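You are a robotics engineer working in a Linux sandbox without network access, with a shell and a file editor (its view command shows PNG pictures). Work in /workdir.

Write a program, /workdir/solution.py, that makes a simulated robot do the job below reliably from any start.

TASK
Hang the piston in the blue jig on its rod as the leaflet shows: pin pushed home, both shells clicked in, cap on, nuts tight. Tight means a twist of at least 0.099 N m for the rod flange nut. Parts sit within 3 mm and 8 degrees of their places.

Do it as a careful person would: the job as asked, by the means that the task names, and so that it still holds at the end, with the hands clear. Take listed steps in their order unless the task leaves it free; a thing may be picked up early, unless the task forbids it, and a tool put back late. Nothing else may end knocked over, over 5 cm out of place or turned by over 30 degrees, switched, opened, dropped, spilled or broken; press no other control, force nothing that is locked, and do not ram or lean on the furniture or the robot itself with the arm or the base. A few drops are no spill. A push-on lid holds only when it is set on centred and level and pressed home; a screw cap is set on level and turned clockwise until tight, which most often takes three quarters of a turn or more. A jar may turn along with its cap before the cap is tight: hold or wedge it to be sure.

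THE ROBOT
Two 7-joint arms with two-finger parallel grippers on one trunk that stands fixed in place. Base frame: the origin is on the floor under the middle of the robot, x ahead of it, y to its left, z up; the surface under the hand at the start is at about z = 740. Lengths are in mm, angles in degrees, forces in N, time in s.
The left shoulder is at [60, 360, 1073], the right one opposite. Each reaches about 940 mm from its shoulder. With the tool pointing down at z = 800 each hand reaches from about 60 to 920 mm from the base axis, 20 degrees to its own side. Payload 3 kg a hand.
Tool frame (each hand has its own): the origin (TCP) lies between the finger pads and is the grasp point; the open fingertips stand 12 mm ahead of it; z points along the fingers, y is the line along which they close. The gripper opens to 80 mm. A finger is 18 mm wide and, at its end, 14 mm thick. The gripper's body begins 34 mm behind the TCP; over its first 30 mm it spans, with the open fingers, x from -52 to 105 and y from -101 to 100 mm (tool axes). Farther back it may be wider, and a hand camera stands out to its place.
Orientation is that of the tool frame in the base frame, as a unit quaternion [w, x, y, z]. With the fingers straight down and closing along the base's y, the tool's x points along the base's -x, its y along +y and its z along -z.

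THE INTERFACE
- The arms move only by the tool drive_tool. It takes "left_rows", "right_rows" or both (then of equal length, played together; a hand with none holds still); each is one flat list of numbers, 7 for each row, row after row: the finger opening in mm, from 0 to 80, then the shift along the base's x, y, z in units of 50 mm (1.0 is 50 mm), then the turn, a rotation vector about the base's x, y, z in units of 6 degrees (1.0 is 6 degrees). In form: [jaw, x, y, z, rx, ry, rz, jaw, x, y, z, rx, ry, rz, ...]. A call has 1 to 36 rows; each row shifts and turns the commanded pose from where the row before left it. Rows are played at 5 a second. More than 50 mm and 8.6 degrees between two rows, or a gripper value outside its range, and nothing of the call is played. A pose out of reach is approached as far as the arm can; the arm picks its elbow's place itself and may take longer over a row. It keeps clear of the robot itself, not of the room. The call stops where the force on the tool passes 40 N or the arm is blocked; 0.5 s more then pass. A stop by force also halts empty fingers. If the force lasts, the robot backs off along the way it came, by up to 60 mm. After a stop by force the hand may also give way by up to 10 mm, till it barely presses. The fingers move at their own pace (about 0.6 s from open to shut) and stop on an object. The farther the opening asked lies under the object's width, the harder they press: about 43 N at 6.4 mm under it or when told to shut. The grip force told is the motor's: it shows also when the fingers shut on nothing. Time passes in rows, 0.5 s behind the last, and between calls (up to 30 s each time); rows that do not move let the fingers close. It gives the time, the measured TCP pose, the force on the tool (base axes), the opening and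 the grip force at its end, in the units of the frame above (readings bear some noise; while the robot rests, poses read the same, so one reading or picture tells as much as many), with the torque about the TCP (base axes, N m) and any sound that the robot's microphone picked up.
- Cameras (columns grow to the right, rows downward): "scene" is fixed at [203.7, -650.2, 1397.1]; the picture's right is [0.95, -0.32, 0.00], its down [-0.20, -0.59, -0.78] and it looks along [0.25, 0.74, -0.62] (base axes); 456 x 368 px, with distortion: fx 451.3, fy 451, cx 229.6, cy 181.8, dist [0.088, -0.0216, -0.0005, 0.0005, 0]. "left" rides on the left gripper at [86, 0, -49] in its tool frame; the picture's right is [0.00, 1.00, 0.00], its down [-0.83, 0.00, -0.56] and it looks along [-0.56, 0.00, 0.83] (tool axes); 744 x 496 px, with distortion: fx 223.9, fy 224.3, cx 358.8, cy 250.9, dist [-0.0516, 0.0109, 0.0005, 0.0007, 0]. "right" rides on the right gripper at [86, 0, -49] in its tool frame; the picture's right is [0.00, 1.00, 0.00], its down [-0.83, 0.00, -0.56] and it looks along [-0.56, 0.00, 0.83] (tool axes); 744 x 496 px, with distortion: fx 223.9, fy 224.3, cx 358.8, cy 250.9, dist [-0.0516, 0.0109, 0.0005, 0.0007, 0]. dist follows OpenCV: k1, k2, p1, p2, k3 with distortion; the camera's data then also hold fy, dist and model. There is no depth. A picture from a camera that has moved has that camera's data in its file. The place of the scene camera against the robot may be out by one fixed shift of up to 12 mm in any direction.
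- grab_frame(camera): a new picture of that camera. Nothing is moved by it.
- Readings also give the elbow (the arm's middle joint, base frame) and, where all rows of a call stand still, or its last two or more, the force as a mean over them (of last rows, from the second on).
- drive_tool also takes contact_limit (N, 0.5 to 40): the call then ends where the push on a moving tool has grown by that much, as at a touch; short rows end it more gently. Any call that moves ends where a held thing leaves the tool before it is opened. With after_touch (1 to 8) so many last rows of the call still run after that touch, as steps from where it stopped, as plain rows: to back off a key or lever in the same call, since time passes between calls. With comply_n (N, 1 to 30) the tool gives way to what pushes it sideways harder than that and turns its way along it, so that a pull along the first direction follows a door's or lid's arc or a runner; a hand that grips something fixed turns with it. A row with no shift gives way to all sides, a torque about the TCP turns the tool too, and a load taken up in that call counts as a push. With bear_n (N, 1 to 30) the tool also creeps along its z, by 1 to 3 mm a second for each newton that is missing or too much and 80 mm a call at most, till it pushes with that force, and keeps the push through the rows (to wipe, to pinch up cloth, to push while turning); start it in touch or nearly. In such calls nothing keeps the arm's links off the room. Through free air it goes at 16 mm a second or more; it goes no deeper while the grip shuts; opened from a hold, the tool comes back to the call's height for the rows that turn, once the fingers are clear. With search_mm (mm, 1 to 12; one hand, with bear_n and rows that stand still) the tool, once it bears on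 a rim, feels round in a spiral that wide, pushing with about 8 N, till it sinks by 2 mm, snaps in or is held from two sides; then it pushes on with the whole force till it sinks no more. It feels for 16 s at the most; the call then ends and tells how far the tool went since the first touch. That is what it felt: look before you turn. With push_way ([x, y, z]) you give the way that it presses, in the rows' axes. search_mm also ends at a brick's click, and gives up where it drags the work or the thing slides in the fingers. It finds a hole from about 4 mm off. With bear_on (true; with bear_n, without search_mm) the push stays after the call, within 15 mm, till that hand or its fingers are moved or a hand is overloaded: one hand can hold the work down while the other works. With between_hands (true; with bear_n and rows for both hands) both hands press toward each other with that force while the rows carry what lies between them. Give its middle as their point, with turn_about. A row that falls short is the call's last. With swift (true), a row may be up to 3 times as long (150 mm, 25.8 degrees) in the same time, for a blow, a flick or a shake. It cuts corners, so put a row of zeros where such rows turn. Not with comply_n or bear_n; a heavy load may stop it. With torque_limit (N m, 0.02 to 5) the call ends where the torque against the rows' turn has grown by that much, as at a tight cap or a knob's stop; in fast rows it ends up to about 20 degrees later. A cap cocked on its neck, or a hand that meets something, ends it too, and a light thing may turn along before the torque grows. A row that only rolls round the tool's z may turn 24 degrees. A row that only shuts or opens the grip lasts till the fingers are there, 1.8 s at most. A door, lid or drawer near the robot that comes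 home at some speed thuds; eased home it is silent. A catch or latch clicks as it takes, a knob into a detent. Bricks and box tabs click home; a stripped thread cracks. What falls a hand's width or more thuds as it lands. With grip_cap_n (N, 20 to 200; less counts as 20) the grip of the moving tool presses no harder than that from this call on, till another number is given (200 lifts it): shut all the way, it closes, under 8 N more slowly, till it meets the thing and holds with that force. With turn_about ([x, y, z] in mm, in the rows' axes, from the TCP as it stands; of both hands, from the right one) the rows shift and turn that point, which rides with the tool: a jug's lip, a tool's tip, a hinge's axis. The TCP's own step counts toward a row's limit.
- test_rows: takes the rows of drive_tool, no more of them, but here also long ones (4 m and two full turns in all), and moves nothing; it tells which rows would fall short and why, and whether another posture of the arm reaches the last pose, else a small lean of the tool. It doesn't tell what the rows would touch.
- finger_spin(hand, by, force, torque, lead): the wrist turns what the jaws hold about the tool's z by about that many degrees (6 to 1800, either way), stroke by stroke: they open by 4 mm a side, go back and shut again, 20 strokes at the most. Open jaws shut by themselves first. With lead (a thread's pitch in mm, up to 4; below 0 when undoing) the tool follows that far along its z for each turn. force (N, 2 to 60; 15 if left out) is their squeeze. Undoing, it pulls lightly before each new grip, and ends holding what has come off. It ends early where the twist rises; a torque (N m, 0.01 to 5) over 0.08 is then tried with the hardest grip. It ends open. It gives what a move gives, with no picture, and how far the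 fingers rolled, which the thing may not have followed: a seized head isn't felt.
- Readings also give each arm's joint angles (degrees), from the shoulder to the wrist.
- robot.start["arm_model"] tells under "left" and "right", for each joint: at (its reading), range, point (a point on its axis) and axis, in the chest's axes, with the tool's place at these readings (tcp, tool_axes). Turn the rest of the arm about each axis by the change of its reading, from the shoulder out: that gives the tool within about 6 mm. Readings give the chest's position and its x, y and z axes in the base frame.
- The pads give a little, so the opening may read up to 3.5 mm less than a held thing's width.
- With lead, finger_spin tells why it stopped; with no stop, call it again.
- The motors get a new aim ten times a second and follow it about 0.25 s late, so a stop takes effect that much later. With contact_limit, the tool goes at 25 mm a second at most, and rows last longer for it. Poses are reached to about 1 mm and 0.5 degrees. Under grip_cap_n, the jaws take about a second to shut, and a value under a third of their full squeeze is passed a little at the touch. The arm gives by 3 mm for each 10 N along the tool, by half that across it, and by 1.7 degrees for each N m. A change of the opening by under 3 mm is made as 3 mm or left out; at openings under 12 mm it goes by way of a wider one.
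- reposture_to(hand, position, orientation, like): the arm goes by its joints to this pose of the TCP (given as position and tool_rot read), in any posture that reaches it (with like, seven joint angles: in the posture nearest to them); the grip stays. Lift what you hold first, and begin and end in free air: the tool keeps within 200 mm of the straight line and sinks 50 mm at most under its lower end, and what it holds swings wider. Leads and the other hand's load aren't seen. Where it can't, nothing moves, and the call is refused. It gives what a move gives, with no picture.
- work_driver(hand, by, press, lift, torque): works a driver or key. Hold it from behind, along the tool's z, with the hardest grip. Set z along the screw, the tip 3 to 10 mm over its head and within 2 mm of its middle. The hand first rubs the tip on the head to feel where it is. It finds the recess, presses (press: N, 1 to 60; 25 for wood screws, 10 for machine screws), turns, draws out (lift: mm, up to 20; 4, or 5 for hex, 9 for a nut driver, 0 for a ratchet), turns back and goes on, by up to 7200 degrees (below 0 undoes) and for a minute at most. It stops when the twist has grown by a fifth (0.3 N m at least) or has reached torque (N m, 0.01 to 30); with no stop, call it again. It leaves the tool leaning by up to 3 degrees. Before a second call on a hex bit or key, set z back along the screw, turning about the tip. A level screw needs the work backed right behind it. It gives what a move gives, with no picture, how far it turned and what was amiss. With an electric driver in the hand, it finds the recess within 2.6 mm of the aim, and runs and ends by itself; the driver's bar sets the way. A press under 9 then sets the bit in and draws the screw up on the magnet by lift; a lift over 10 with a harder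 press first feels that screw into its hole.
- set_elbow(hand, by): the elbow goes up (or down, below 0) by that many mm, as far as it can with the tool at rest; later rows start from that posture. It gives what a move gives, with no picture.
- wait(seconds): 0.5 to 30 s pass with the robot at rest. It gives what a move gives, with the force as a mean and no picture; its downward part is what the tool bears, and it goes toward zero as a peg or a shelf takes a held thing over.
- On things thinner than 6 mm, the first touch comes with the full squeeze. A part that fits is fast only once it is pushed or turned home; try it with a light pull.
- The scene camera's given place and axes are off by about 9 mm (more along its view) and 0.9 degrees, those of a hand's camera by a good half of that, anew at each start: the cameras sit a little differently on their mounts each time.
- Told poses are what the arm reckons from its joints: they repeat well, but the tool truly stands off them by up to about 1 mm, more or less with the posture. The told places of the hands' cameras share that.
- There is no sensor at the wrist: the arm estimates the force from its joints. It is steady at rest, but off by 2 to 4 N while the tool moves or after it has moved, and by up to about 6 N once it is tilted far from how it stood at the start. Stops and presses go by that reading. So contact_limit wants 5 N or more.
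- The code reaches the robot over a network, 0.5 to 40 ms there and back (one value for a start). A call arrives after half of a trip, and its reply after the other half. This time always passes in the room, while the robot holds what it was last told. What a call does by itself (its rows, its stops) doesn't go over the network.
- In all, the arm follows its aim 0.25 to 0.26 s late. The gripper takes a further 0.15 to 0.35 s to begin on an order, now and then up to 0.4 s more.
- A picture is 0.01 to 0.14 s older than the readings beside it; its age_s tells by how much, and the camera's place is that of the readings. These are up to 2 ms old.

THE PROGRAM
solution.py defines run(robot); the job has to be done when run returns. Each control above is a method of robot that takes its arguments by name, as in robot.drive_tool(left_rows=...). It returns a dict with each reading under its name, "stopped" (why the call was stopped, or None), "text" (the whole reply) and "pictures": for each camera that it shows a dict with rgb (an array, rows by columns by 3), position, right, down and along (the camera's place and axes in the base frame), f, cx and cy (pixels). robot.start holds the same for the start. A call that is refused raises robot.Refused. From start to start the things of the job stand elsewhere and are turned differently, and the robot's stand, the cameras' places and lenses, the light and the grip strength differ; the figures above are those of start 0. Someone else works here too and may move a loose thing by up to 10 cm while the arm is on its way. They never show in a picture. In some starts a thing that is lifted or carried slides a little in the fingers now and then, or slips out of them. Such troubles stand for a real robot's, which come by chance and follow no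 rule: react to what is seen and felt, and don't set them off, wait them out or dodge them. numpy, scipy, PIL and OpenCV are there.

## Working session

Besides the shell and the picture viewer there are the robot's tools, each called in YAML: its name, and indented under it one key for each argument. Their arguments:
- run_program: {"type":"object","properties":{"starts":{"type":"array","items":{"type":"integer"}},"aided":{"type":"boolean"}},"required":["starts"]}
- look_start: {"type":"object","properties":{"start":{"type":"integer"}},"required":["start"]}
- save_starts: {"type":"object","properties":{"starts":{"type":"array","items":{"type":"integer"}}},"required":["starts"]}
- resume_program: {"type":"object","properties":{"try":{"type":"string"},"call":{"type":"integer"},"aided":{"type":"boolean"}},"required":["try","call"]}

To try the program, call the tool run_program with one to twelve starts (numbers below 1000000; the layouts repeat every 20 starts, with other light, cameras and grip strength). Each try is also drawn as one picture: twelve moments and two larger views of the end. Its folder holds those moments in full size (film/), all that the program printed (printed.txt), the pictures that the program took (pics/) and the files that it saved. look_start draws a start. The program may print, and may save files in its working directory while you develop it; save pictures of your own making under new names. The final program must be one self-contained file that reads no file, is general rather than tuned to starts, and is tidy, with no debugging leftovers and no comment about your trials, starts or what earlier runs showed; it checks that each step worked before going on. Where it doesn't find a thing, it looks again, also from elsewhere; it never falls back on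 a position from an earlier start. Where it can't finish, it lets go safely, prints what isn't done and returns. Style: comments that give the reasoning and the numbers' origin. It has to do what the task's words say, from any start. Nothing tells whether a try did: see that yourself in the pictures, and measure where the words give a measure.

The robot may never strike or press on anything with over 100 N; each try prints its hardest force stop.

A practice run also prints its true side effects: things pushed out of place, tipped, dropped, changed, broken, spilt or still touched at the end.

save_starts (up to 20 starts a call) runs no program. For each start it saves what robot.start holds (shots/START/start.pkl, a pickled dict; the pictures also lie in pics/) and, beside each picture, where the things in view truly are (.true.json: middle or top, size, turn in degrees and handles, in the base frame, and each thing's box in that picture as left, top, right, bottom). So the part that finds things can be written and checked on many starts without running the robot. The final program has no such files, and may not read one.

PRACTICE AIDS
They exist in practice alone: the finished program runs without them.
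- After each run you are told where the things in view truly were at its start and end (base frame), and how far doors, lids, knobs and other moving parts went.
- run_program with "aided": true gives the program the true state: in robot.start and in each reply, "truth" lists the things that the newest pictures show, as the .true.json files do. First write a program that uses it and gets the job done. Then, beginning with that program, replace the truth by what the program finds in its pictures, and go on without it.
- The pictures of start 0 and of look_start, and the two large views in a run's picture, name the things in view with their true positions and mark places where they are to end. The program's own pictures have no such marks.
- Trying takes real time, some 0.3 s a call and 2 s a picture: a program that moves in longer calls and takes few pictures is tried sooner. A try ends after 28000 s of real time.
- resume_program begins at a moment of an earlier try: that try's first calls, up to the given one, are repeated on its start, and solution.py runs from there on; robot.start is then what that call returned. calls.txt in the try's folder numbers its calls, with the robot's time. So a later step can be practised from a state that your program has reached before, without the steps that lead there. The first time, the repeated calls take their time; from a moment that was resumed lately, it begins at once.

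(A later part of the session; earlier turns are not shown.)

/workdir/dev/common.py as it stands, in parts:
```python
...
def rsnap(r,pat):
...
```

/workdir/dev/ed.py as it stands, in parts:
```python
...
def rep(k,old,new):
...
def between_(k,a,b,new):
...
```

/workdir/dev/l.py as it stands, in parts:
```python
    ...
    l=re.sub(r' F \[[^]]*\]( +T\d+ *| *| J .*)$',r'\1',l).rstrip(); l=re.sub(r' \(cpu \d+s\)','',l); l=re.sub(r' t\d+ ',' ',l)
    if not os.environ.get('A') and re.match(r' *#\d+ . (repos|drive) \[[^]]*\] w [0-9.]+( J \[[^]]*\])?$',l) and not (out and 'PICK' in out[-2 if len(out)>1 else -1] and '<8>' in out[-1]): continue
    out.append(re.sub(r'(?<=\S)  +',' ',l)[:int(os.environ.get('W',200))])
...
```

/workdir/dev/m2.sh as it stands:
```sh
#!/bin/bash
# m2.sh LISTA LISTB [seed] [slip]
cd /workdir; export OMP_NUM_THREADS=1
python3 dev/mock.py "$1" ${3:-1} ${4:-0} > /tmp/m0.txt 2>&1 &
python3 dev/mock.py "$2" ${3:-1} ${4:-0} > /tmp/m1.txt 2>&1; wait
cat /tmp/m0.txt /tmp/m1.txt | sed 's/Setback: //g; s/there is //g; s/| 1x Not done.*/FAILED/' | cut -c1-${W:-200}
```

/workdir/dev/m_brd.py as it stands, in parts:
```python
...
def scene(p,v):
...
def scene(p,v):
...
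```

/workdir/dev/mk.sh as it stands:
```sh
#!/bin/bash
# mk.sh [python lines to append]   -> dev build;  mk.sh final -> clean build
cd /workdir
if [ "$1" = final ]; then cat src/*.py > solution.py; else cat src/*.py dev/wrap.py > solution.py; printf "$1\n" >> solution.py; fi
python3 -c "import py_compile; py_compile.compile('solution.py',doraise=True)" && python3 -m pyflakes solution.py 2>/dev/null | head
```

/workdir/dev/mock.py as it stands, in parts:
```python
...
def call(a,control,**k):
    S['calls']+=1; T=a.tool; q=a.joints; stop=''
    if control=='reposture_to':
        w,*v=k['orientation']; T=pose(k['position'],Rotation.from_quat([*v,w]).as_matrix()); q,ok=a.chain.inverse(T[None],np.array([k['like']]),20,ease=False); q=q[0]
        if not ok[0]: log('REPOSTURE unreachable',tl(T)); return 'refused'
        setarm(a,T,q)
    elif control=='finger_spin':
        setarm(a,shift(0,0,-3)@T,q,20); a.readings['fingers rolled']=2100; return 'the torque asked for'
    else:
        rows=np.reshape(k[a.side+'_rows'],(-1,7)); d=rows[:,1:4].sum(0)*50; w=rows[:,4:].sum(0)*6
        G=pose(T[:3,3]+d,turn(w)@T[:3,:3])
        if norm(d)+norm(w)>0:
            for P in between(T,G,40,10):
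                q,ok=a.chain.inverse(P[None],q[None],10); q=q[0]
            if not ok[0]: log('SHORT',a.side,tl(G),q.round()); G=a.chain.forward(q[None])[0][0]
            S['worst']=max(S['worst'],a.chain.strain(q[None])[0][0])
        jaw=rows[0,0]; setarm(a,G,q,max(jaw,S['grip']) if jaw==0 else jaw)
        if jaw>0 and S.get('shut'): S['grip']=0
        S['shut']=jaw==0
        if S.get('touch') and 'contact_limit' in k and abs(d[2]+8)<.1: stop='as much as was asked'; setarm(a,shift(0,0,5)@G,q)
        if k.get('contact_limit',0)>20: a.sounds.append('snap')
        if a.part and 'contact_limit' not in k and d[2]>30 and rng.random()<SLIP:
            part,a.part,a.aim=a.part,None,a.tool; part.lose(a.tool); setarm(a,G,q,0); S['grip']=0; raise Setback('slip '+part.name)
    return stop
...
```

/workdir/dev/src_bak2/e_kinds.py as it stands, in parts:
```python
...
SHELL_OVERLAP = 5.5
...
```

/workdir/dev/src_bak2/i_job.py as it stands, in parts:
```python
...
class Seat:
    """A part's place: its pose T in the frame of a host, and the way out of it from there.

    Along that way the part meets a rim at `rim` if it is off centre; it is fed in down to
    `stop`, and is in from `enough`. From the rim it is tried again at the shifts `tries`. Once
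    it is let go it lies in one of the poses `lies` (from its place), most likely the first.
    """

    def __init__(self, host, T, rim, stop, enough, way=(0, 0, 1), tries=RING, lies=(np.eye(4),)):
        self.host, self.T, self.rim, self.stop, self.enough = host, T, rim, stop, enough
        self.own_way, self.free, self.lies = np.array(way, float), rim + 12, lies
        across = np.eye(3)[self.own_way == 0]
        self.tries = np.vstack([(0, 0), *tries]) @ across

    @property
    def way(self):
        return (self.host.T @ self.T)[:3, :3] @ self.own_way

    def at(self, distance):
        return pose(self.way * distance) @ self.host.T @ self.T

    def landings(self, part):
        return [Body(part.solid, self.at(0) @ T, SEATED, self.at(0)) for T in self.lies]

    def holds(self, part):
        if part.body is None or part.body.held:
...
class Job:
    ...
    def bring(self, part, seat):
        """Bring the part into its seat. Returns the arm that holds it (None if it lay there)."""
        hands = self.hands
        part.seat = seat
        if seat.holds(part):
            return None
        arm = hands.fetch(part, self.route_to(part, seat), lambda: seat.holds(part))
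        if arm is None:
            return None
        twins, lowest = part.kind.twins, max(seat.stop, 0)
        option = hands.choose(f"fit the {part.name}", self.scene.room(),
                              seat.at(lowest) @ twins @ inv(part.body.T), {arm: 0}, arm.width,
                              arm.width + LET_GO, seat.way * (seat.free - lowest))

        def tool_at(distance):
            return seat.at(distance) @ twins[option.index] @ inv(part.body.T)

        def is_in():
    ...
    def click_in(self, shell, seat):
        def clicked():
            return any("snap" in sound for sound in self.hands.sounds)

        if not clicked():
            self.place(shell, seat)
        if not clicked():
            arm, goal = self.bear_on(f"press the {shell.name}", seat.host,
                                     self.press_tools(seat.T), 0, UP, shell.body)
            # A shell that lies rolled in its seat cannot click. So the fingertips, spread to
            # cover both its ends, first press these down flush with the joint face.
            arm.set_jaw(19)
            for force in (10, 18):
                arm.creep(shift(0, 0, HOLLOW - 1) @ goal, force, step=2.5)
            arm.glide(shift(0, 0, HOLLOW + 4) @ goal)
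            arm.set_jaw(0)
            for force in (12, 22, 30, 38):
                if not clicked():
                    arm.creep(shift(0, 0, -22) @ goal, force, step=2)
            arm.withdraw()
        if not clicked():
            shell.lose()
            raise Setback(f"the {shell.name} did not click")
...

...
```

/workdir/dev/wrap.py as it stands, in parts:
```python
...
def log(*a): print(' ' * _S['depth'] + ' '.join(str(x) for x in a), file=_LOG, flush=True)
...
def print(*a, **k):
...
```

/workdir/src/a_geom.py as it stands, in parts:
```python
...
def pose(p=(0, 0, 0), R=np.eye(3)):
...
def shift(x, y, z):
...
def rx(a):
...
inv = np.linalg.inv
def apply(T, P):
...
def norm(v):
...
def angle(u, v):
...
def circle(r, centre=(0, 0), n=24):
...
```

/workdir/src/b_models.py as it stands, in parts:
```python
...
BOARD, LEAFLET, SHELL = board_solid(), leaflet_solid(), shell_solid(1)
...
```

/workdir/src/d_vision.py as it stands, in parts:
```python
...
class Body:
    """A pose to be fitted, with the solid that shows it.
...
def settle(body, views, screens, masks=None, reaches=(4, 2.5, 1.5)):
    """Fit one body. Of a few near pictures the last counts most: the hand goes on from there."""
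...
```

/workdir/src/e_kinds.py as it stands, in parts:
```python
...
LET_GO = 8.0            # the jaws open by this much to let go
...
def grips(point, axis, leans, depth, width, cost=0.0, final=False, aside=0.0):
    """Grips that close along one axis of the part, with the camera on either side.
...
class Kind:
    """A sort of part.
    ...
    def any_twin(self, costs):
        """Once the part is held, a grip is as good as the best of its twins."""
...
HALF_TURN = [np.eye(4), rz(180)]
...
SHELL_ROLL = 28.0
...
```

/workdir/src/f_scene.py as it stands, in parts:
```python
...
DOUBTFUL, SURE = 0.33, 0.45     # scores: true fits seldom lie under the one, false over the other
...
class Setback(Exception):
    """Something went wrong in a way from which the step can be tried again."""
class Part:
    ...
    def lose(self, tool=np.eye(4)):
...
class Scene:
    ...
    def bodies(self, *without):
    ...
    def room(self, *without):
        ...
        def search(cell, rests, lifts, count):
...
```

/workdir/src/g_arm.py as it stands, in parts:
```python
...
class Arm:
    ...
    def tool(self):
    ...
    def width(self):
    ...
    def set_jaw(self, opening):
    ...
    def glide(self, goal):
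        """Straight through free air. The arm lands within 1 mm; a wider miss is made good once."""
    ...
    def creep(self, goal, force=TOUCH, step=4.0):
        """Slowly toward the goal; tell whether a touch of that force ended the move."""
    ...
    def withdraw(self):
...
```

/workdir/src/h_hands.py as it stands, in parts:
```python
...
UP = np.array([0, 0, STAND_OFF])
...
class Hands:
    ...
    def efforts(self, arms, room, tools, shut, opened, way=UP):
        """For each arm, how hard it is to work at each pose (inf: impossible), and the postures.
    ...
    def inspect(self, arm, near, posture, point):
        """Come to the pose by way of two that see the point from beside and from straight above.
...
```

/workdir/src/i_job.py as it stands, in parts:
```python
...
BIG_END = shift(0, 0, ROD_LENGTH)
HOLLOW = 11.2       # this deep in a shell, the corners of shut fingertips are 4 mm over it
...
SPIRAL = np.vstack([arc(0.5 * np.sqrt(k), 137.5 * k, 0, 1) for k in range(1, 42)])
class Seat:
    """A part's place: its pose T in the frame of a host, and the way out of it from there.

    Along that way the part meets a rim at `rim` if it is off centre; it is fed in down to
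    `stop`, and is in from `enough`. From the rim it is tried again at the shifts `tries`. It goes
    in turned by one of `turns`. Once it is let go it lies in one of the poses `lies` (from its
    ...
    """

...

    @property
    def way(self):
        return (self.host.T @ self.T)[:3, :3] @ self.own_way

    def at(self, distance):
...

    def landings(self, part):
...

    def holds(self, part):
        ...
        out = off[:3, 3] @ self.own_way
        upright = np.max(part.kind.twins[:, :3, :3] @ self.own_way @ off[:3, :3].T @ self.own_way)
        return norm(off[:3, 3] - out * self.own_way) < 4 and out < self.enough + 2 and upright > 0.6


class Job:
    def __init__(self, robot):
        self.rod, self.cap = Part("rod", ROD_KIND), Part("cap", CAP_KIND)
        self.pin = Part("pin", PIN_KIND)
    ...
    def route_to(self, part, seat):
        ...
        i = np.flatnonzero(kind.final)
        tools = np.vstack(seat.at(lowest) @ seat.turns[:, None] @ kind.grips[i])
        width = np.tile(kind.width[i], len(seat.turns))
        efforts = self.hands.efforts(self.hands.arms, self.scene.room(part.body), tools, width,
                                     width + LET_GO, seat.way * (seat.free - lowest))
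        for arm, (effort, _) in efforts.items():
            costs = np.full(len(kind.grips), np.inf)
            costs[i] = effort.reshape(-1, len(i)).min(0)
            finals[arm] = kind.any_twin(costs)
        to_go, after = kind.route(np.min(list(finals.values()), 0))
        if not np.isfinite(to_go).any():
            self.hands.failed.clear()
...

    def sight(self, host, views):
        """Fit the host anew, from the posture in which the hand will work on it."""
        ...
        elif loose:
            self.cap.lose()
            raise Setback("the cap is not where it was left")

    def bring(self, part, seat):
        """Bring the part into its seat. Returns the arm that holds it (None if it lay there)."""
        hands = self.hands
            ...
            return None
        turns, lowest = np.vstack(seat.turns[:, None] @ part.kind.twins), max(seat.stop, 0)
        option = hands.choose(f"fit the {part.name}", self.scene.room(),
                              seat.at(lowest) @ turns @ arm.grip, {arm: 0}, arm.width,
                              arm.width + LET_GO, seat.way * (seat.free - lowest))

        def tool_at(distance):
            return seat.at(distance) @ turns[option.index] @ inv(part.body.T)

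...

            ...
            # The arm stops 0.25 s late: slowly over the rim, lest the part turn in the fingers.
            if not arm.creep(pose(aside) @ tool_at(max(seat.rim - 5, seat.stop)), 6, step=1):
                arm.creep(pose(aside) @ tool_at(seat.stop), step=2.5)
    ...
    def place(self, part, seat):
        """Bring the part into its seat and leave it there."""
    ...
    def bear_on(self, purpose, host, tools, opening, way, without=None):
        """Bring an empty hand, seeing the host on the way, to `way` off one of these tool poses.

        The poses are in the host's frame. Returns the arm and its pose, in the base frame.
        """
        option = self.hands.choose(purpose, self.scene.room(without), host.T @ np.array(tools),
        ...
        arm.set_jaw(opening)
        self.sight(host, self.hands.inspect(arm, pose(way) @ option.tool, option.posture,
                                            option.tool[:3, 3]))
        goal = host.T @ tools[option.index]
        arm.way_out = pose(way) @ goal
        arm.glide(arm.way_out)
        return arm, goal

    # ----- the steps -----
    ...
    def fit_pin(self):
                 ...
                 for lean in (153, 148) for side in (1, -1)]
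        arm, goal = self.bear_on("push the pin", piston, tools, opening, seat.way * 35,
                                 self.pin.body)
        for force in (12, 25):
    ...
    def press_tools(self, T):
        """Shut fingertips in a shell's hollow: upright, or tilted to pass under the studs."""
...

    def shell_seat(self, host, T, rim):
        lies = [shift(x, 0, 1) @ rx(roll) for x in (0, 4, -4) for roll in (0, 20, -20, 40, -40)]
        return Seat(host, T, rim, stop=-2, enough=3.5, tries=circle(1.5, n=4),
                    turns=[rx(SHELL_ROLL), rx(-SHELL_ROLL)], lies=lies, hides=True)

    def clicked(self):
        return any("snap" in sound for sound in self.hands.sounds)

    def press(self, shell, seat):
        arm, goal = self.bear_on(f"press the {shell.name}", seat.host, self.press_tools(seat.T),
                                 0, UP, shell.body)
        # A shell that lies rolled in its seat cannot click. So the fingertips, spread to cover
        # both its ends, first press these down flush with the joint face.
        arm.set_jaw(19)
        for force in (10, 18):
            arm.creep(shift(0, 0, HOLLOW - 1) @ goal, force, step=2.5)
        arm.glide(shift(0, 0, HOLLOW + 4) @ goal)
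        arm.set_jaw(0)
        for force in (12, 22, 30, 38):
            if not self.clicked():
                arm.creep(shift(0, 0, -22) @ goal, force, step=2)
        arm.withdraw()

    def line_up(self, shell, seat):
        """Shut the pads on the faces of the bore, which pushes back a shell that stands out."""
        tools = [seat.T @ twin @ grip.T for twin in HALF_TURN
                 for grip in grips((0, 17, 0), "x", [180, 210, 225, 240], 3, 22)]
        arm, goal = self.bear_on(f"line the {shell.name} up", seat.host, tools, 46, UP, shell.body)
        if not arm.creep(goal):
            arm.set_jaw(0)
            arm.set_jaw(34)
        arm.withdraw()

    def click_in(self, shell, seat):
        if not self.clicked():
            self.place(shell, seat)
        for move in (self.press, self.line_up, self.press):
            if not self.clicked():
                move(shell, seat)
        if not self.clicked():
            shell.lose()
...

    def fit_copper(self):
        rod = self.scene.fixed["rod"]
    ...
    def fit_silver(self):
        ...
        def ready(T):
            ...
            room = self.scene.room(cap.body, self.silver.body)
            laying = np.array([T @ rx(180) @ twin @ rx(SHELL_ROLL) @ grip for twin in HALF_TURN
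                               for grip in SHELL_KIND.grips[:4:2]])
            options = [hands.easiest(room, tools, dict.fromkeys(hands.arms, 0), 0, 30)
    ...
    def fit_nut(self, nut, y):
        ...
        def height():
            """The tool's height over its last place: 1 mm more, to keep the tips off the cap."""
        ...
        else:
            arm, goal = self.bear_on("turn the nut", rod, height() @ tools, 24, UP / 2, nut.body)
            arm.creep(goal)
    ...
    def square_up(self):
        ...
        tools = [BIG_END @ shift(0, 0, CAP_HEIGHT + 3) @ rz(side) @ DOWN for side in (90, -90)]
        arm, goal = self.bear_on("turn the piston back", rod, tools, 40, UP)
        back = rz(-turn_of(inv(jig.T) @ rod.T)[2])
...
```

```bash
cd /workdir && cat > dev/t_roll.py <<'E'
# how the shell lies, from the press approach pictures
exec(open('/workdir/dev/common.py').read())
import re
def events(pat):
    for d in sorted(glob.glob('/workdir/runs/'+pat)):
        try: L=open(d+'/log.txt').read().splitlines()
        except: continue
        c=0
        for i,l in enumerate(L):
            m=re.search(r'CHOSE to press the (\w+) shell',l)
            if not m: continue
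            j=next((k for k in range(i+1,len(L)) if re.search('refit|PRINT',L[k])),len(L))
            ns=[int(x.split()[1]) for x in L[i:j] if re.match(r' *view \d+$',x)]
            c+=m[1]=='copper'
            if not ns or (m[1]=='copper' and c>2) or not glob.glob(f'{d}/s{ns[-1]:03d}_refit*'): continue
            yield os.path.basename(d),m[1],ns[-1]
if __name__=='__main__':
  for r,name,n in events(sys.argv[1]):
    vs,bs,others=rsnap(r,'%03d_refit'%n); host=bs[0] if bs[0].score>-1 else bs[1]
    others=[o for o in others if name not in o.name]
    tr=vs[-1].truth; s=[t for t in tr if name in t['name']]
    if not s: continue
    s=s[0]; T0=host.T@(BIG_END if name=='copper' else rx(180)); e=apply(inv(T0),s['centre'])
    out=[]
    for roll in (0,22.5,-22.5,45,-45):
        best=max((settle(Body(SHELL,T0@shift(x,0,0)@rx(roll),(1.5,.3,.5,2,1,1),T0),vs,[host,*others]) for x in (0,3,-3)),key=lambda b:b.score)
        out.append('%.2f(%+.1f)'%(best.score,(inv(T0)@best.T)[0,3]))
    print(r[:3],r[9:],name[:3],n,len(vs),'true x %+.1f y %+.1f tilt %2d |'%(e[0],e[1],s['tilt']),*out)
E
python3 dev/t_roll.py "02[5-7]*"
```

```text
025 14 cop 35 2 true x -0.0 y +0.5 tilt  0 | 0.68(+0.2) 0.61(+0.1) 0.66(+0.2) 0.50(+0.2) 0.51(+0.2)
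025 14 sil 51 2 true x +1.1 y +0.3 tilt 17 | 0.29(+0.7) 0.27(+0.7) 0.25(+1.3) 0.17(-2.9) 0.27(+1.3)
025 14 sil 56 2 true x -1.4 y -2.8 tilt 17 | 0.59(-1.0) 0.60(-1.0) 0.56(-1.0) 0.44(-3.0) 0.51(-1.0)
025 14 sil 58 2 true x -1.7 y -4.2 tilt 21 | 0.35(-1.2) 0.25(-1.8) 0.61(-1.4) 0.22(-1.2) 0.26(-1.3)
026 20 cop 43 2 true x +0.5 y +0.4 tilt  0 | 0.47(-2.3) 0.42(-0.0) 0.54(+0.2) 0.40(-2.4) 0.45(+0.3)
026 20 sil 55 2 true x -1.1 y +0.4 tilt  0 | 0.55(+0.6) 0.45(+0.5) 0.41(+0.5) 0.39(+0.5) 0.29(+0.4)
026 21 cop 33 2 true x -1.4 y -1.2 tilt  0 | 0.62(-0.4) 0.62(-0.4) 0.62(-0.4) 0.52(-0.2) 0.56(-0.4)
026 21 sil 58 2 true x -0.8 y -1.8 tilt  0 | 0.61(-3.3) 0.42(-3.2) 0.50(-3.3) 0.33(-3.4) 0.42(-3.2)
026 21 sil 73 2 true x -2.2 y +0.5 tilt  0 | 0.57(-2.2) 0.42(-2.3) 0.40(-2.4) 0.40(-2.3) 0.33(-2.4)
026 21 sil 88 2 true x -3.2 y +0.4 tilt  0 | 0.50(-2.3) 0.42(-2.3) 0.39(-2.3) 0.36(-2.3) 0.31(-2.3)
026 22 cop 48 2 true x -1.6 y +0.5 tilt  0 | 0.60(-1.5) 0.54(-1.4) 0.54(-1.5) 0.45(-1.2) 0.45(-1.1)
026 22 sil 71 2 true x -0.1 y -1.1 tilt  0 | 0.53(+1.9) 0.40(+1.1) 0.45(+1.8) 0.37(+2.0) 0.37(+2.0)
026 23 cop 32 2 true x -0.9 y -0.6 tilt  0 | 0.63(-0.2) 0.62(-0.2) 0.57(-0.2) 0.54(-0.1) 0.53(-0.3)
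026 23 sil 41 2 true x +0.2 y +0.2 tilt  0 | 0.61(-1.6) 0.46(-1.0) 0.51(-1.6) 0.40(-1.7) 0.45(-1.0)
026 24 cop 36 2 true x +0.5 y -1.2 tilt  0 | 0.52(+1.1) 0.52(+1.0) 0.50(+0.9) 0.32(+0.4) 0.38(+0.7)
026 24 sil 45 2 true x -1.4 y +0.3 tilt  0 | 0.58(-2.9) 0.40(-2.9) 0.48(-2.9) 0.39(-2.7) 0.42(-2.9)
026 25 cop 44 2 true x +8.3 y +0.2 tilt 26 | 0.27(-3.0) 0.27(+0.0) 0.29(+0.0) 0.13(+3.4) 0.13(-3.0)
026 25 cop 46 2 true x +7.1 y +0.0 tilt 26 | 0.57(-2.0) 0.54(-2.1) 0.56(-2.0) 0.53(-2.1) 0.47(-2.1)
027 21 cop 35 2 true x -0.8 y +3.5 tilt 23 | 0.53(+0.3) 0.61(+0.2) 0.55(+0.3) 0.48(+0.2) 0.47(+0.3)
027 21 cop 37 2 true x -0.1 y +4.4 tilt 22 | 0.54(+0.9) 0.59(+0.8) 0.57(+0.8) 0.45(+0.8) 0.51(+1.0)
027 22 cop 44 2 true x +0.0 y +3.5 tilt 22 | 0.47(-2.1) 0.55(+0.4) 0.46(+0.4) 0.44(+0.4) 0.43(+0.4)
027 22 cop 46 2 true x +1.1 y +3.8 tilt 22 | 0.50(-1.6) 0.56(+2.0) 0.49(+2.2) 0.43(+2.0) 0.44(-1.4)
027 25 cop 47 2 true x +0.5 y +4.6 tilt 22 | 0.36(-0.4) 0.48(-0.4) 0.40(-0.3) 0.42(-0.4) 0.22(+0.1)
027 25 cop 49 2 true x +0.5 y +5.1 tilt 23 | 0.36(+1.9) 0.49(-0.4) 0.40(-0.3) 0.40(-0.5) 0.28(+0.0)
027 26 cop 33 2 true x +1.3 y +3.8 tilt 22 | 0.61(+0.7) 0.66(+0.7) 0.65(+0.7) 0.53(+0.6) 0.52(+0.9)
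027 26 cop 35 2 true x +1.4 y +3.8 tilt 22 | 0.62(+1.5) 0.67(+1.3) 0.63(+1.5) 0.52(+1.4) 0.49(+1.6)
027 27 cop 37 2 true x +0.1 y -3.8 tilt 22 | 0.55(-1.7) 0.54(-1.7) 0.59(-1.7) 0.47(-1.7) 0.52(-1.5)
027 27 cop 39 2 true x +2.7 y -4.6 tilt 22 | 0.52(+2.5) 0.41(+2.7) 0.66(+0.6) 0.33(+2.7) 0.50(+0.6)
027 28 cop 33 2 true x -0.9 y +5.1 tilt 23 | 0.53(-0.8) 0.63(-0.7) 0.59(-0.7) 0.46(-0.6) 0.40(+2.7)
027 28 cop 35 2 true x -0.8 y +4.9 tilt 22 | 0.51(-0.8) 0.62(-0.8) 0.52(-0.8) 0.48(-0.6) 0.42(+2.6)
027 28 sil 56 3 true x -1.9 y +3.6 tilt 21 | 0.53(-2.0) 0.65(-2.1) 0.47(-2.1) 0.48(-2.1) 0.45(-2.1)
027 28 sil 61 3 true x -1.3 y +0.4 tilt  7 | 0.58(-0.9) 0.57(-0.8) 0.44(-0.8) 0.42(-0.8) 0.47(-0.7)
027 28 sil 67 3 true x -0.9 y -13.6 tilt  7 | 0.09(-2.5) 0.11(-2.5) 0.03(+3.4) 0.13(-2.5) 0.04(+3.2)
027 28 sil 78 3 true x +1.6 y -0.9 tilt  7 | 0.58(+1.5) 0.44(+0.8) 0.52(+1.6) 0.45(+0.8) 0.40(+1.6)
027 28 sil 84 3 true x +0.6 y +1.1 tilt  0 | 0.73(-0.5) 0.52(-0.4) 0.56(-0.5) 0.46(-0.3) 0.45(-0.4)
```

```bash
cd /workdir && grep -hE "refit (rod|piston)  ?score" runs/02[5-7]*/log.txt | sed -E 's/.*refit (rod|piston) +score ([-0-9.]+).*/\1 \2/' | sort -k2 -n | head -14 | tr '\n' ' '; echo; python3 dev/l.py 027_start25 "CHOSE to fit the rod" "fit_pin" | cut -c1-170; A=1 J=1 python3 dev/l.py 027_start27 "" "PRINT" | tail -12 | cut -c1-220
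```

```text
rod 0.06 rod 0.08 rod 0.32 rod 0.36 piston 0.38 rod 0.42 piston 0.43 piston 0.45 piston 0.45 rod 0.46 rod 0.46 rod 0.46 rod 0.46 piston 0.47 
 CHOSE to fit the rod: right #0 cost 3.0 [544.9,49.3,845.8] tilt 72 yaw -180
 slid? 0.62 [1.1,-0.1,0.2] 0.0
 refit rod held sc0.62 moved [1.3,-0.1,0] [0,0.3,-0.1] at [548.5,49.7,892.7] err [0.5,0.3,2.3] tilt 0 yaw 0.0
 refit piston sc0.51 moved [-0.2,0,0] [0,0,0] at [549.4,49.3,778.7] err [0.6,0.7,0.3] tilt 0 yaw -180.0
 #82 r drive<8> [544.3,48.8,875.7] w 22.6
 #83 r drive<6> [545.3,49.2,870.8] w 22.6 T8
   ... 37 more
 #121 r drive<8> [549.1,49,868.2] w 22.3 T4
 #122 r drive<8> [540.4,49.1,875.7] w 22.3
 #123 r drive<6> [540.2,49.3,869.7] w 22.3 T8
PRINT Setback: the rod would not go in
RECOVER
 PUT DOWN rod
  drop cost 13.8 at [311.5,199.4,751] tool tilt 18 yaw 180 up [-1,0,0]
  slid? 0.45 [0.7,0,-0.1] -11.0
  refit rod held sc0.01 moved [-0.7,0,-0.1] [0,-0.1,0] at [377.5,198.7,796.4] err [5.5,0.3,-0.4] tilt 100 yaw 179.0
  #132 r drive<8> [372.9,199,760] w 22.3
  #133 r drive<8> [373.1,199.8,753.7] w 22.3
=== fit_rod
 APPROACH rod to_go [13.3]
  locate rod half (25,25): [383.2,199.6,751] up [-1,0,0] sc0.75 err [-0.2,0.4,0] tilt 90 yaw -173.0
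 PICK rod left grip 0 open 41 cost 11.9 [375.3,199.5,756.1] tilt 32 yaw 1
  #149 l drive<8> [374.9,199.8,755.5] w 40.9
  #150 l drive [374.6,199.9,755.5] w 22.9
 CHOSE to fit the rod: left #1 cost 2.9 [554.5,49.3,842.4] tilt 58 yaw -180
 slid? 0.64 [-0.3,0.1,0.5] 0.0
 refit rod held sc0.64 moved [0.1,0.1,0.3] [0,0.4,0] at [548.5,48.7,892.3] err [0.5,0.3,-1.3] tilt 0 yaw -180.0
 refit piston sc0.56 moved [-1.3,-0.1,0.3] [0,0,0.6] at [548.1,49.2,779] err [1.9,0.8,0] tilt 0 yaw -180.0
 #162 l drive<8> [552.9,49.5,874.1] w 22.9
 #163 l drive<6> [552.5,49.6,870.5] w 22.9 T7
   ... 4 more
 #168 l drive<8> [553.8,49.5,873.8] w 22.9
 #169 l drive<6> [554.1,49.2,866.4] w 22.9
 #170 l drive<8> [553.9,49,842.2] w 22.9 T12
 refit rod sc0.66 moved [0.2,-0.2,0.1] [-0.1,-0.1,0.1] at [548.4,48.9,851.7] err [0.6,0.1,-0.7] tilt 0 yaw -179.0
=== fit_pin
 #220 l drive [506.4,0.6,943.3] w 0.0 J [19,41,15,81,16,102,32]
 #221 l drive [506.5,0.5,943.3] w 19.0 J [19,41,15,81,16,102,32]
 #222 l drive<10> [507.3,-0.9,915.3] w 19.2 J [19,43,15,82,16,99,30] T14
 #223 l drive<18> [507.3,-0.7,913.1] w 19.2 J [19,44,15,81,16,99,30]
 #224 l drive [507.4,-0.7,914.3] w 19.2 J [19,44,15,81,16,99,31]
 #225 l drive [506.5,0.1,912.2] w 0.0 J [19,43,15,82,16,99,31]
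 #226 l drive<12> [507.2,-0.7,894.6] w 0.0 J [19,45,15,81,15,97,30] T13
 #227 l drive<22> [507.6,-1,893.6] w 0.0 J [19,45,15,81,15,98,30] T8
 #228 l drive<30> [507.3,-1.2,893.1] w 0.0 J [19,45,15,81,15,97,30] T9
 #229 l drive<38> [508.7,-1.4,892.8] w 0.0 J [19,46,15,81,15,98,30] stopped in row 9 (left hand): the force on the tool passed its limit at 44 N
 #230 l drive [507.8,-1.2,894.1] w 0.0 J [19,46,15,81,15,98,30] stopped in row 2 (left hand): the force on the tool passed its limit at 40 N
PRINT Setback: the left arm was stopped (stopped in row 2 (left hand): the force on the tool passed its limit at 40 N (th)
```

```bash
cd /workdir && grep -E "^ *#(8[0-9]|9[0-9]|1[01][0-9]|12[0-3]) " runs/027_start25/log.txt | sed -E 's/ t[0-9]+ r drive//; s/ J \[[^]]*\]//; s/stopped in row ([0-9]+).*/T\1/; s/.contact_limit.: //; s/ w [0-9.]+//' | awk '{printf "%s ", $0; if (NR%2==0) print ""}' | cut -c1-200; python3 dev/tr.py 027_start25 "connecting rod" "new piston"
```

```text
 #81 [544.7, 48.7, 885.0] F [0.3, 1.7, -3.3]      #82{8.0} [544.3, 48.8, 875.7] F [-0.1, 0.5, -2.4]     
 #83{6} [545.3, 49.2, 870.8] F [0.6, 0.9, 2.1]  T8  #84{8.0} [545.1, 48.8, 875.8] F [0.3, -1.2, -3.0]     
 #85{6} [545.4, 49.3, 870.8] F [-0.1, 0.1, -2.4]  T8  #86{8.0} [544.0, 49.1, 876.0] F [0.0, -1.6, -1.6]     
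 #87{6} [544.4, 49.5, 870.8] F [-0.9, -0.7, 3.8]      #88{8.0} [544.7, 49.7, 870.6] F [-0.1, -0.8, -2.7]  T4 
 #89{8.0} [546.0, 49.3, 878.0] F [-0.6, -1.1, -3.4]      #90{6} [546.4, 49.4, 870.9] F [-0.5, 1.0, -2.2]     
 #91{8.0} [546.6, 49.0, 870.1] F [-0.3, 0.3, 0.1]  T3  #92{8.0} [543.5, 49.3, 878.1] F [-1.1, 0.8, -3.7]     
 #93{6} [543.2, 48.7, 870.5] F [-1.1, 0.1, -0.5]      #94{8.0} [543.6, 49.0, 870.2] F [-0.1, -0.6, -1.2]  T3 
 #95{8.0} [546.4, 48.6, 877.6] F [-0.8, 0.3, -2.8]      #96{6} [546.7, 49.3, 870.5] F [-0.5, -0.2, -1.8]     
 #97{8.0} [546.3, 49.0, 869.9] F [0.5, -0.4, -0.5]  T3  #98{8.0} [542.6, 49.1, 877.5] F [-0.2, 0.0, -3.2]     
 #99{6} [543.5, 49.3, 870.1] F [-0.9, -0.2, -0.4]      #100{8.0} [542.8, 49.1, 870.0] F [0.4, -0.3, -2.7]  T3 
 #101{8.0} [547.0, 49.7, 878.4] F [-0.3, 1.6, -1.6]      #102{6} [547.0, 48.7, 870.0] F [-0.4, -0.1, -2.4]     
 #103{8.0} [547.1, 49.0, 869.3] F [-1.3, 1.1, -2.6]  T3  #104{8.0} [542.1, 49.3, 877.3] F [0.0, 1.2, -3.1]     
 #105{6} [542.9, 49.3, 869.8] F [-1.1, -0.2, 0.3]      #106{8.0} [542.7, 48.8, 869.8] F [-0.5, -0.3, -1.6]  T3 
 #107{8.0} [547.6, 48.8, 878.1] F [-1.4, 0.1, -1.7]      #108{6} [548.2, 49.2, 869.5] F [0.1, -0.1, -3.3]     
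 #109{8.0} [548.7, 49.2, 868.8] F [0.6, -1.0, 0.8]  T3  #110{8.0} [541.3, 48.9, 877.3] F [-0.6, -0.9, -3.1]     
 #111{6} [541.8, 49.2, 869.7] F [-0.9, -0.2, 0.7]      #112{8.0} [541.5, 48.9, 869.6] F [-0.4, 0.9, -2.9]  T3 
 #113{8.0} [548.3, 49.4, 878.1] F [0.6, 0.2, -3.0]      #114{6} [548.0, 49.3, 869.7] F [-1.0, 0.6, -2.1]     
 #115{8.0} [548.0, 49.3, 868.7] F [0.0, -0.3, -0.9]  T3  #116{8.0} [541.0, 49.4, 876.4] F [0.2, 0.7, -3.1]     
 #117{6} [541.0, 49.6, 869.6] F [-1.4, 0.8, -0.4]      #118{8.0} [540.8, 49.3, 869.6] F [-1.8, 0.2, -2.3]  T3 
 #119{8.0} [549.0, 49.3, 877.8] F [-0.8, 0.3, -3.7]      #120{6} [549.2, 49.3, 869.7] F [1.4, -0.2, -1.3]     
 #121{8.0} [549.1, 49.0, 868.2] F [0.0, 0.7, -4.0]  T4  #122{8.0} [540.4, 49.1, 875.7] F [-0.7, 0.3, -3.5]     
 #123{6} [540.2, 49.3, 869.7] F [-1.5, -0.2, -1.6]  T8 
connecting rod 001 [481, 183, 751] t90 y-163
connecting rod 017 [381, 199, 796] t90 y159
connecting rod 018 [380, 199, 751] t90 y146
connecting rod 020 [550, 49, 930] t0 y-40
connecting rod 021 [549, 50, 895] t0 y0
connecting rod 022 [383, 199, 796] t100 y179
connecting rod 023 [383, 200, 751] t90 y-173
connecting rod 025 [550, 49, 926] t0 y-140
connecting rod 026 [549, 49, 891] t0 y-180
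connecting rod 027 [549, 49, 851] t0 y-179
connecting rod 035 [550, 50, 851] t0 y179
new piston 001 [550, 50, 779] t0 y-180
new piston 056 [550, 50, 779] t0 y180
```

```bash
cd /workdir && grep -lE "refit rod +score 0.(06|32|36)" runs/02[5-7]*/log.txt; cat dev/ed.py; python3 - <<'E'
exec(open('/workdir/dev/ed.py').read())
between_('e',"# It is laid in rolled by 28","    *grips((-13, 0, -1)",'''SHELL_OVERLAP = 5.5     # the fingertips reach this far down the end by which it is fitted
SHELL_KIND = Kind(SHELL, HALF_TURN, [
    *grips((0, 21.4, -0.8), "x", [180], 12.2 - SHELL_OVERLAP, 18, final=True),
    *grips((0, 21.4, -0.8), "x", [169, 191], 12.2 - SHELL_OVERLAP, 18, 0.5, final=True),
''')
E
sed -n '/^# A shell can only/,/^# The cap is held/p' src/e_kinds.py
```

```text
runs/026_start25/log.txt
runs/027_start27/log.txt
runs/027_start28/log.txt
import glob
def _f(k): return '/workdir/'+k if '/' in k else glob.glob('/workdir/src/%s_*.py'%k)[0]
def rep(k,old,new):
    f=_f(k); s=open(f).read(); assert s.count(old)==1,(s.count(old),old[:80]); open(f,'w').write(s.replace(old,new))
def between_(k,a,b,new):
    "replace from a (inclusive) up to b (exclusive)"
    f=_f(k); s=open(f).read(); assert s.count(a)==1,(s.count(a),a); i=s.index(a); j=s.index(b,i) if b else len(s); open(f,'w').write(s[:i]+new+s[j:])
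# A shell can only be fitted while held by the edges of one end, and these are only free when it
# lies on its back. From its edge it is tipped over, held across its ends; the camera's stalk
# keeps that turn 16 degrees short, and it falls the rest. It settles rolled by 11 degrees.
SHELL_OVERLAP = 5.5     # the fingertips reach this far down the end by which it is fitted
SHELL_KIND = Kind(SHELL, HALF_TURN, [
    *grips((0, 21.4, -0.8), "x", [180], 12.2 - SHELL_OVERLAP, 18, final=True),
    *grips((0, 21.4, -0.8), "x", [169, 191], 12.2 - SHELL_OVERLAP, 18, 0.5, final=True),
    *grips((-13, 0, -1), "y", [138], 0, 45),
    *grips((-10, 0, -3), "y", [90], 0, 45),
    *grips((-12, 0, -2), "y", [55, 70, 115], 0, 45, 0.5),
    *grips((0, 0, -3), "y", [180], 7, 45),
    *grips((0, 0, -21.4), "x", [0, 45], 6, 18, 0.5),
    *[g._replace(T=rx(a) @ g.T) for a in range(-60, 61, 30)
      for g in grips((-3, 0, -21.4), "z", [60, 90, 120], 7, 2, 1.0)],
], [Rest(ry(90)),
    Rest(rx(11), ROLLING, [(ry(16) @ rx(-11), 0, 0.5), (rx(94), 0, 3)]),
    Rest(rx(180))], slack=13)

# The cap is held at one lug, the pads a little toward the side they come from. It is turned over
```

```bash
cd /workdir && python3 dev/l.py 026_start25 "PICK copper" "PRINT" -1 | cut -c1-170 | head -30; python3 dev/tr.py 026_start25 copper | tail -5; python3 dev/l.py 025_start14 "PICK silver" "PRINT" 1 | cut -c1-170 | head -20; python3 dev/tr.py 025_start14 silver "rod cap"| tail -22
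```

```text
 PICK copper shell right grip 1 open 31 cost 12.7 [652.4,-214,772.5] tilt 12 yaw -171
  #214 r drive<8> [651.3,-214.3,772.2] w 31.6
  #215 r drive [651.3,-214.2,772.2] w 16.8
 CHOSE to fit the copper shell: right #1 cost 4.0 [550.2,28.8,907.6] tilt 0 yaw 90
 refit copper shell held sc0.68 moved [1.1,-0.4,0.5] [0.1,0.1,0.3] at [550,48.2,942.1] err [1,-0.2,-0.1] tilt 1 yaw -1.0
 refit rod sc0.61 moved [0.1,1.9,-0.1] [-0.1,0.4,-1.4] at [550.4,51,850.7] err [0.6,0,0.3] tilt 0 yaw -1.0
 #226 r drive<8> [549.1,31.4,952.5] w 16.8
 #227 r drive<6> [549.3,31.6,944] w 16.8
 #228 r drive<8> [549.1,32,908.5] w 16.8
 CHOSE to press the copper shell: right #4 cost 2.3 [544.7,51.1,897.5] tilt 50 yaw 179
 refit rod sc0.32 moved [-0.7,-0.9,-0.1] [-0.2,0,-0.4] at [549.7,49.9,850.6] err [1.3,0.1,0.4] tilt 0 yaw -2.0
PRINT Setback: the work is not as it was left
copper 039 [637, -216, 751] t11 y99
copper 041 [551, 49, 953] t1 y39
copper 042 [551, 48, 942] t1 y-1
copper 043 [558, 50, 888] t26 y-2
copper 047 [559, 51, 883] t1 y-2
 PICK silver shell right grip 6 open 58 cost 23.3 [602.4,-223.9,762] tilt 48 yaw 146
  #200 r drive<8> [602.2,-223.6,761.8] w 58.4
  #201 r drive [602,-224.6,762.2] w 43.4
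 PUT DOWN silver shell
  drop cost 14.1 at [607.3,-248.9,764] tool tilt 26 yaw 160 up [0,0.19,0.98]
  refit silver shell held sc0.59 moved [0.4,0.1,2.6] [0,-2.2,0] at [607.6,-249.5,795.3] err [3.4,-0.5,0.7] tilt 15 yaw -20.0
  #209 r drive<8> [620.6,-253.9,773.8] w 43.4
  #210 r drive<8> [620.9,-253.6,768.8] w 43.4
 APPROACH silver shell to_go [24.5 14. 27.5]
  locate silver shell half (25,25): [616.5,-250.8,755.3] up [0.05,-0.59,0.81] sc0.53 LEAN err [-0.5,-3.2,-4.3] tilt 11 yaw -20.0
  locate silver shell half (25,25): [613.3,-259.2,751.4] up [0,0.33,0.94] sc0.51 err [2.7,5.2,-0.4] tilt 11 yaw -20.0
  locate silver shell half (25,25): [614.2,-255.6,750.8] up [0,0.11,0.99] sc0.44 err [1.8,1.6,0.2] tilt 11 yaw -20.0
 PICK silver shell right grip 0 open 31 cost 12.5 [622,-233.8,765.9] tilt 6 yaw 71
  #235 r drive<8> [621.7,-233.9,766.6] w 31.1
  #236 r drive [621.8,-234,766.1] w 17.1
 CHOSE to fit the silver shell: right #1 cost 3.8 [606.3,98.7,781.6] tilt 0 yaw 10
 refit silver shell held sc0.41 moved [-4.8,-0.2,-3.6] [0.1,1.8,-0.1] at [589.8,95.2,794.7] err [-0.8,-1.2,-3.7] tilt 18 yaw -78.0
 refit cap sc0.52 moved [-0.1,-0.3,-0.3] [0,0,-0.7] at [585.4,94.7,753.7] err [-0.4,0.3,0.3] tilt 0 yaw 100.0
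 #246 r drive<8> [601.6,97.4,796] w 17.1
 #247 r drive<6> [601.5,97.3,788.1] w 17.1
silver 001 [595, -18, 749] t90 y-6
silver 038 [612, -230, 796] t93 y179
silver 039 [613, -230, 749] t90 y-15
silver 041 [611, -250, 796] t15 y-20
silver 042 [616, -254, 751] t11 y-20
silver 048 [588, 93, 802] t18 y-117
silver 049 [589, 94, 791] t18 y-78
silver 050 [585, 94, 758] t17 y-79
silver 057 [588, 94, 757] t21 y-79
rod cap 001 [585, 95, 754] t0 y100
rod cap 050 [582, 95, 754] t0 y101
rod cap 057 [584, 95, 754] t0 y101
```

```bash
cd /workdir && python3 - <<'E'
exec(open('/workdir/dev/ed.py').read())
between_('i',"    `stop`, and is in from","    @property\n    def way",'''    `stop`, and is in from `enough`. From the rim it is tried again at the shifts `tries`. Once
    it is let go it lies in one of the poses `lies` (from its place), most likely the first. In a
    seat that `hides` it, it is hard to see but can be felt.
    """

    def __init__(self, host, T, rim, stop, enough, way=(0, 0, 1), tries=SPIRAL,
                 lies=(np.eye(4),), hides=False):
        self.host, self.T, self.rim, self.stop, self.enough = host, T, rim, stop, enough
        self.own_way, self.free = np.array(way, float), rim + 12
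        self.lies, self.hides = lies, hides
        across = np.eye(3)[self.own_way == 0]
        self.tries = np.vstack([(0, 0), *tries]) @ across

''')
between_('i',"        upright = np.max(part.kind.twins","\n\nclass Job",'''        tilt = min(angle(off[:3, :3] @ twin[:3, :3] @ self.own_way, self.own_way)
                   for twin in part.kind.twins)
        return norm(off[:3, 3] - out * self.own_way) < 4 and out < self.enough + 2 and tilt < 15
''')
between_('i',"        tools = np.vstack(seat.at(lowest) @ seat.turns","        to_go, after = kind.route",'''        efforts = self.hands.efforts(self.hands.arms, self.scene.room(part.body),
                                     seat.at(lowest) @ kind.grips[i], kind.width[i],
                                     kind.width[i] + LET_GO, seat.way * (seat.free - lowest))
        for arm, (effort, _) in efforts.items():
            costs = np.full(len(kind.grips), np.inf)
            costs[i] = effort
            finals[arm] = kind.any_twin(costs)
''')
rep('i',"turns, lowest = np.vstack(seat.turns[:, None] @ part.kind.twins), max(seat.stop, 0)","twins, lowest = part.kind.twins, max(seat.stop, 0)")
rep('i',"seat.at(lowest) @ turns @ arm.grip","seat.at(lowest) @ twins @ arm.grip")
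rep('i',"seat.at(distance) @ turns[option.index]","seat.at(distance) @ twins[option.index]")
rep('i',"tool_at(max(seat.rim - 5, seat.stop)), 6, step=1):","tool_at(max(seat.rim - 9, seat.stop)), 6, step=0.7):")
rep('i','''            raise Setback("the cap is not where it was left")
''','''            raise Setback("the cap is not where it was left")
        elif found.score < DOUBTFUL / 2:
            raise Setback("the work does not stand in the jig as it did")
''')
rep('i','''        The poses are in the host's frame. Returns the arm and its pose, in the base frame.
''','''        The poses are in the host's frame. Returns the arm, that pose in the base frame, and the
        pictures.
''')
rep('i','''        self.sight(host, self.hands.inspect(arm, pose(way) @ option.tool, option.posture,
                                            option.tool[:3, 3]))
''','''        views = self.hands.inspect(arm, pose(way) @ option.tool, option.posture, option.tool[:3, 3])
        self.sight(host, views)
''')
rep('i',"        return arm, goal\n","        return arm, goal, views\n")
rep('i','''        arm, goal = self.bear_on("push the pin", piston, tools, opening, seat.way * 35,
                                 self.pin.body)''','''        arm, goal, _ = self.bear_on("push the pin", piston, tools, opening, seat.way * 35,
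                                    self.pin.body)''')
rep('i','''            arm, goal = self.bear_on("turn the nut", rod, height() @ tools, 24, UP / 2, nut.body)''','''            arm, goal, _ = self.bear_on("turn the nut", rod, height() @ tools, 24, UP / 2, nut.body)''')
rep('i','''arm, goal = self.bear_on("turn the piston back"''','''arm, goal, _ = self.bear_on("turn the piston back"''')
between_('i',"    def shell_seat(","    def fit_copper",'''    def shell_seat(self, host, T, rim):
        # The shell is let go 7.3 mm high, with the fingertips 1 mm over the joint face.
        lies = [shift(x, 0, 1) @ rx(roll) for x in (0, 4, -4) for roll in (0, 22, -22, 45, -45)]
        return Seat(host, T, rim, stop=SHELL_OVERLAP + 1.8, enough=11.5, tries=circle(1.5, n=4),
                    lies=lies, hides=True)

    def clicked(self):
        return any("snap" in sound for sound in self.hands.sounds)

    def press(self, shell, seat, forces):
        arm, goal, views = self.bear_on(f"press the {shell.name}", seat.host,
                                        self.press_tools(seat.T), 19, UP, shell.body)
        # A shell that lies rolled in its seat jams. So the fingertips, spread to cover both its
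        # ends, first feel whether one stands over the joint face; the pictures then tell which.
        arm.creep(shift(0, 0, HOLLOW + 1) @ goal, 6, step=1.5)
        if arm.tool[2, 3] - goal[2, 3] > HOLLOW + 4:
            rolled = [body for body, T in zip(seat.landings(shell), seat.lies) if T[2, 2] < 1]
            screens = self.scene.bodies(shell.body)
            shell.body = max((settle(body, views, screens) for body in rolled),
                             key=lambda body: body.score)
            raise Setback(f"the {shell.name} lies rolled in its seat")
        arm.glide(shift(0, 0, HOLLOW + 6) @ goal)
        arm.set_jaw(0)
        for force in forces:
            if not self.clicked():
                arm.creep(shift(0, 0, -22) @ goal, force, step=2)
        arm.withdraw()

    def line_up(self, shell, seat):
        """Shut the pads on the faces of the bore, which pushes back a shell that stands out."""
        tools = [seat.T @ twin @ grip.T for twin in HALF_TURN
                 for grip in grips((0, 18, -3), "x", [180, 210, 240, 255, 270], 7, 22)]
        arm, goal, _ = self.bear_on(f"line the {shell.name} up", seat.host, tools, 46, UP,
                                    shell.body)
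        if not arm.creep(goal):
            arm.set_jaw(0)
            arm.set_jaw(34)
        arm.withdraw()

    def click_in(self, shell, seat):
        if not self.clicked():
            self.place(shell, seat)
            self.press(shell, seat, (12, 22, 30))
        if not self.clicked():
            self.line_up(shell, seat)
            self.press(shell, seat, (12, 24, 30, 36))
        if not self.clicked():
            shell.lose()
            raise Setback(f"the {shell.name} did not click")
        self.scene.loose.remove(shell)

''')
rep('i',"T @ rx(180) @ twin @ rx(SHELL_ROLL) @ grip for twin in HALF_TURN\n                               for grip in SHELL_KIND.grips[:4:2]])","T @ rx(180) @ shift(0, 0, 7) @ grip for grip in SHELL_KIND.grips[:4]])")
E
grep -n "laying" -A2 src/i_job.py; grep -n "laying" -A2 dev/src_bak2/i_job.py
python3 - <<'E'
s=open('/workdir/dev/mock.py').read()
s=s.replace("if k.get('contact_limit',0)>20: a.sounds.append('snap')","if k.get('contact_limit',0)>(33 if os.environ.get('LU') else 20): a.sounds.append('snap')")
open('/workdir/dev/mock.py','w').write(s)
E
dev/mk.sh "TRIES=6"; LU=1 dev/m2.sh "[1,2,5,14,3,6,10,12]" "[4,8,0,7,9,11,13,19]" 1 | grep -v "^    "
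```

```text
315:            laying = np.array([T @ rx(180) @ shift(0, 0, 7) @ grip for grip in SHELL_KIND.grips[:4]])
316-            options = [hands.easiest(room, tools, dict.fromkeys(hands.arms, 0), 0, 30)
317:                       for tools in (laying, self.press_tools(T @ rx(180)))]
318-            return all(option and option.cost < 4.5 for option in options)
319-
281:            laying = shift(0, 0, 7.5) @ T @ rx(180) @ SHELL_KIND.grips[:4]
282-            options = [hands.easiest(room, tools, dict.fromkeys(hands.arms, 0), 0, 30)
283:                       for tools in (laying, self.press_tools(T @ rx(180)))]
284-            return all(option and option.cost < 4.5 for option in options)
285-
1 calls 143 7s rl* pr cl cl worst 1.3 | 3x no room to press the copper shell FAILED
2 calls 167 10s rr rr pl cl cl worst 2.3 | 3x no room to press the copper shell FAILED
5 calls 148 9s rr pr pr cr* cr worst 1.2 | 3x no room to press the copper shell FAILED
14 calls 156 9s rr pl cl cl cl worst 1.7 | 3x no room to press the copper shell FAILED
3 calls 134 7s rr pl cr cr worst 1.2 | 3x no room to press the copper shell FAILED
6 calls 135 7s rl* pr cr cr worst 1.2 | 3x no room to press the copper shell FAILED
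10 calls 150 9s rl rl pl cl cl worst 1.3 | 3x no room to press the copper shell FAILED
12 calls 152 8s rr pr cr cr cr worst 1.1 | 3x no room to press the copper shell FAILED
4 calls 157 9s rl pr cr cr cr worst 1.1 | 3x no room to press the copper shell FAILED
8 calls 122 7s rr pr cr cr worst 1.3 | 3x no room to press the copper shell FAILED
0 calls 160 10s rr pr pr cr cr cr worst 1.4 | 3x no room to press the copper shell FAILED
7 calls 166 11s rr pr pr cr cr cr worst 1.5 | 3x no room to press the copper shell FAILED
9 calls 176 11s rr* rl pr cr cr cr worst 1.3 | 3x no room to press the copper shell FAILED
11 calls 196 18s rr pr DRAG cr cl cl worst 1.3 | 3x no room to press the copper shell FAILED
13 calls 156 10s rr pl cr cr cr worst 1.2 | 3x no room to press the copper shell FAILED
19 calls 150 8s rr pr pr cr cr worst 1.3 | 3x no room to press the copper shell FAILED
```

```bash
cd /workdir && python3 - <<'E'
exec(open('/workdir/dev/ed.py').read())
rep('i',"self.press_tools(seat.T), 19, UP, shell.body)","self.press_tools(seat.T), 0, UP, shell.body)")
rep('i',"        arm.creep(shift(0, 0, HOLLOW + 1) @ goal, 6, step=1.5)","        arm.set_jaw(19)\n        arm.creep(shift(0, 0, HOLLOW + 1) @ goal, 6, step=1.5)")
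rep('i',"np.array([T @ rx(180) @ shift(0, 0, 7) @ grip for grip in SHELL_KIND.grips[:4]])","shift(0, 0, SHELL_OVERLAP + 2) @ T @ rx(180) @ SHELL_KIND.grips[:4]")
E
dev/mk.sh "TRIES=6"; LU=1 dev/m2.sh "[1,2,5,14,3,6,10,12,15,16]" "[4,8,0,7,9,11,13,19,17,18]" 1 | grep -v "^    "
```

```text
1 calls 386 20s rl* pr cl cl sl sl cl cl fl sr worst 1.3 | 
2 calls 415 24s rr rr pl cl cl sl sl cr* cl fl sl worst 2.3 | 
5 calls 430 35s rr pr pr cr* cr sr sl cl cl fl fl sl* sl worst 2.5 | 1x the left arm fell short
14 calls 459 35s rr pl cl cl cl cl sl* sr sr cr cr fr DRAG sr worst 2.0 | 
3 calls 397 26s rr pl cr cr sr sl cl cl fr fr sr* worst 1.5 | 
6 calls 388 22s rl* pr cr cr sr sr sl cl cl fl sl worst 1.4 | 
10 calls 396 23s rl rl pl cl cl sr sl cl cl fl sr worst 1.7 | 
12 calls 422 22s rr pr cr cr cr sr sr sr cr cl fr sr worst 2.4 | 
15 calls 391 21s rl pr pr cr cr sr sr cr cl fl sr worst 1.1 | 
16 calls 377 23s rr pr cr cr cr* sr sr cr cr fl sl worst 1.8 | 
4 calls 421 23s rl pr cr cr cr sr sr cr cl fr sl worst 1.1 | 1x no clear way for the right arm
8 calls 422 33s rr pr cr cr cl sl sl sl cl cl DRAG fl* sl worst 1.6 | 
0 calls 425 26s rr pr pr cr cr cr cr sr sr sr cr cr fl sl worst 1.4 | 
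7 calls 421 28s rr pr pr cr cr cr cl* sl* sl cl cl fl sl worst 1.5 | 
9 calls 429 26s rr* rl pr cr cr cr sl* sl cr cr fr sr worst 1.8 | 
11 calls 466 32s rr pr DRAG cr cl cl sr sr sr cr cr fr sr worst 1.3 | 
13 calls 401 27s rr pl cr cr cr sr sl cl cl fr* sr worst 1.8 | 
19 calls 406 27s rr pr pr cr cr sr sl cl cl fl sl sl worst 1.8 | 
17 calls 465 33s rr pr pr DRAG cr cr cr sr sl cl cl fl sl* sl worst 1.5 | 
18 calls 409 30s rr pr cr cr cr DRAG sl sl cl cl fl sl worst 1.5 | 
```

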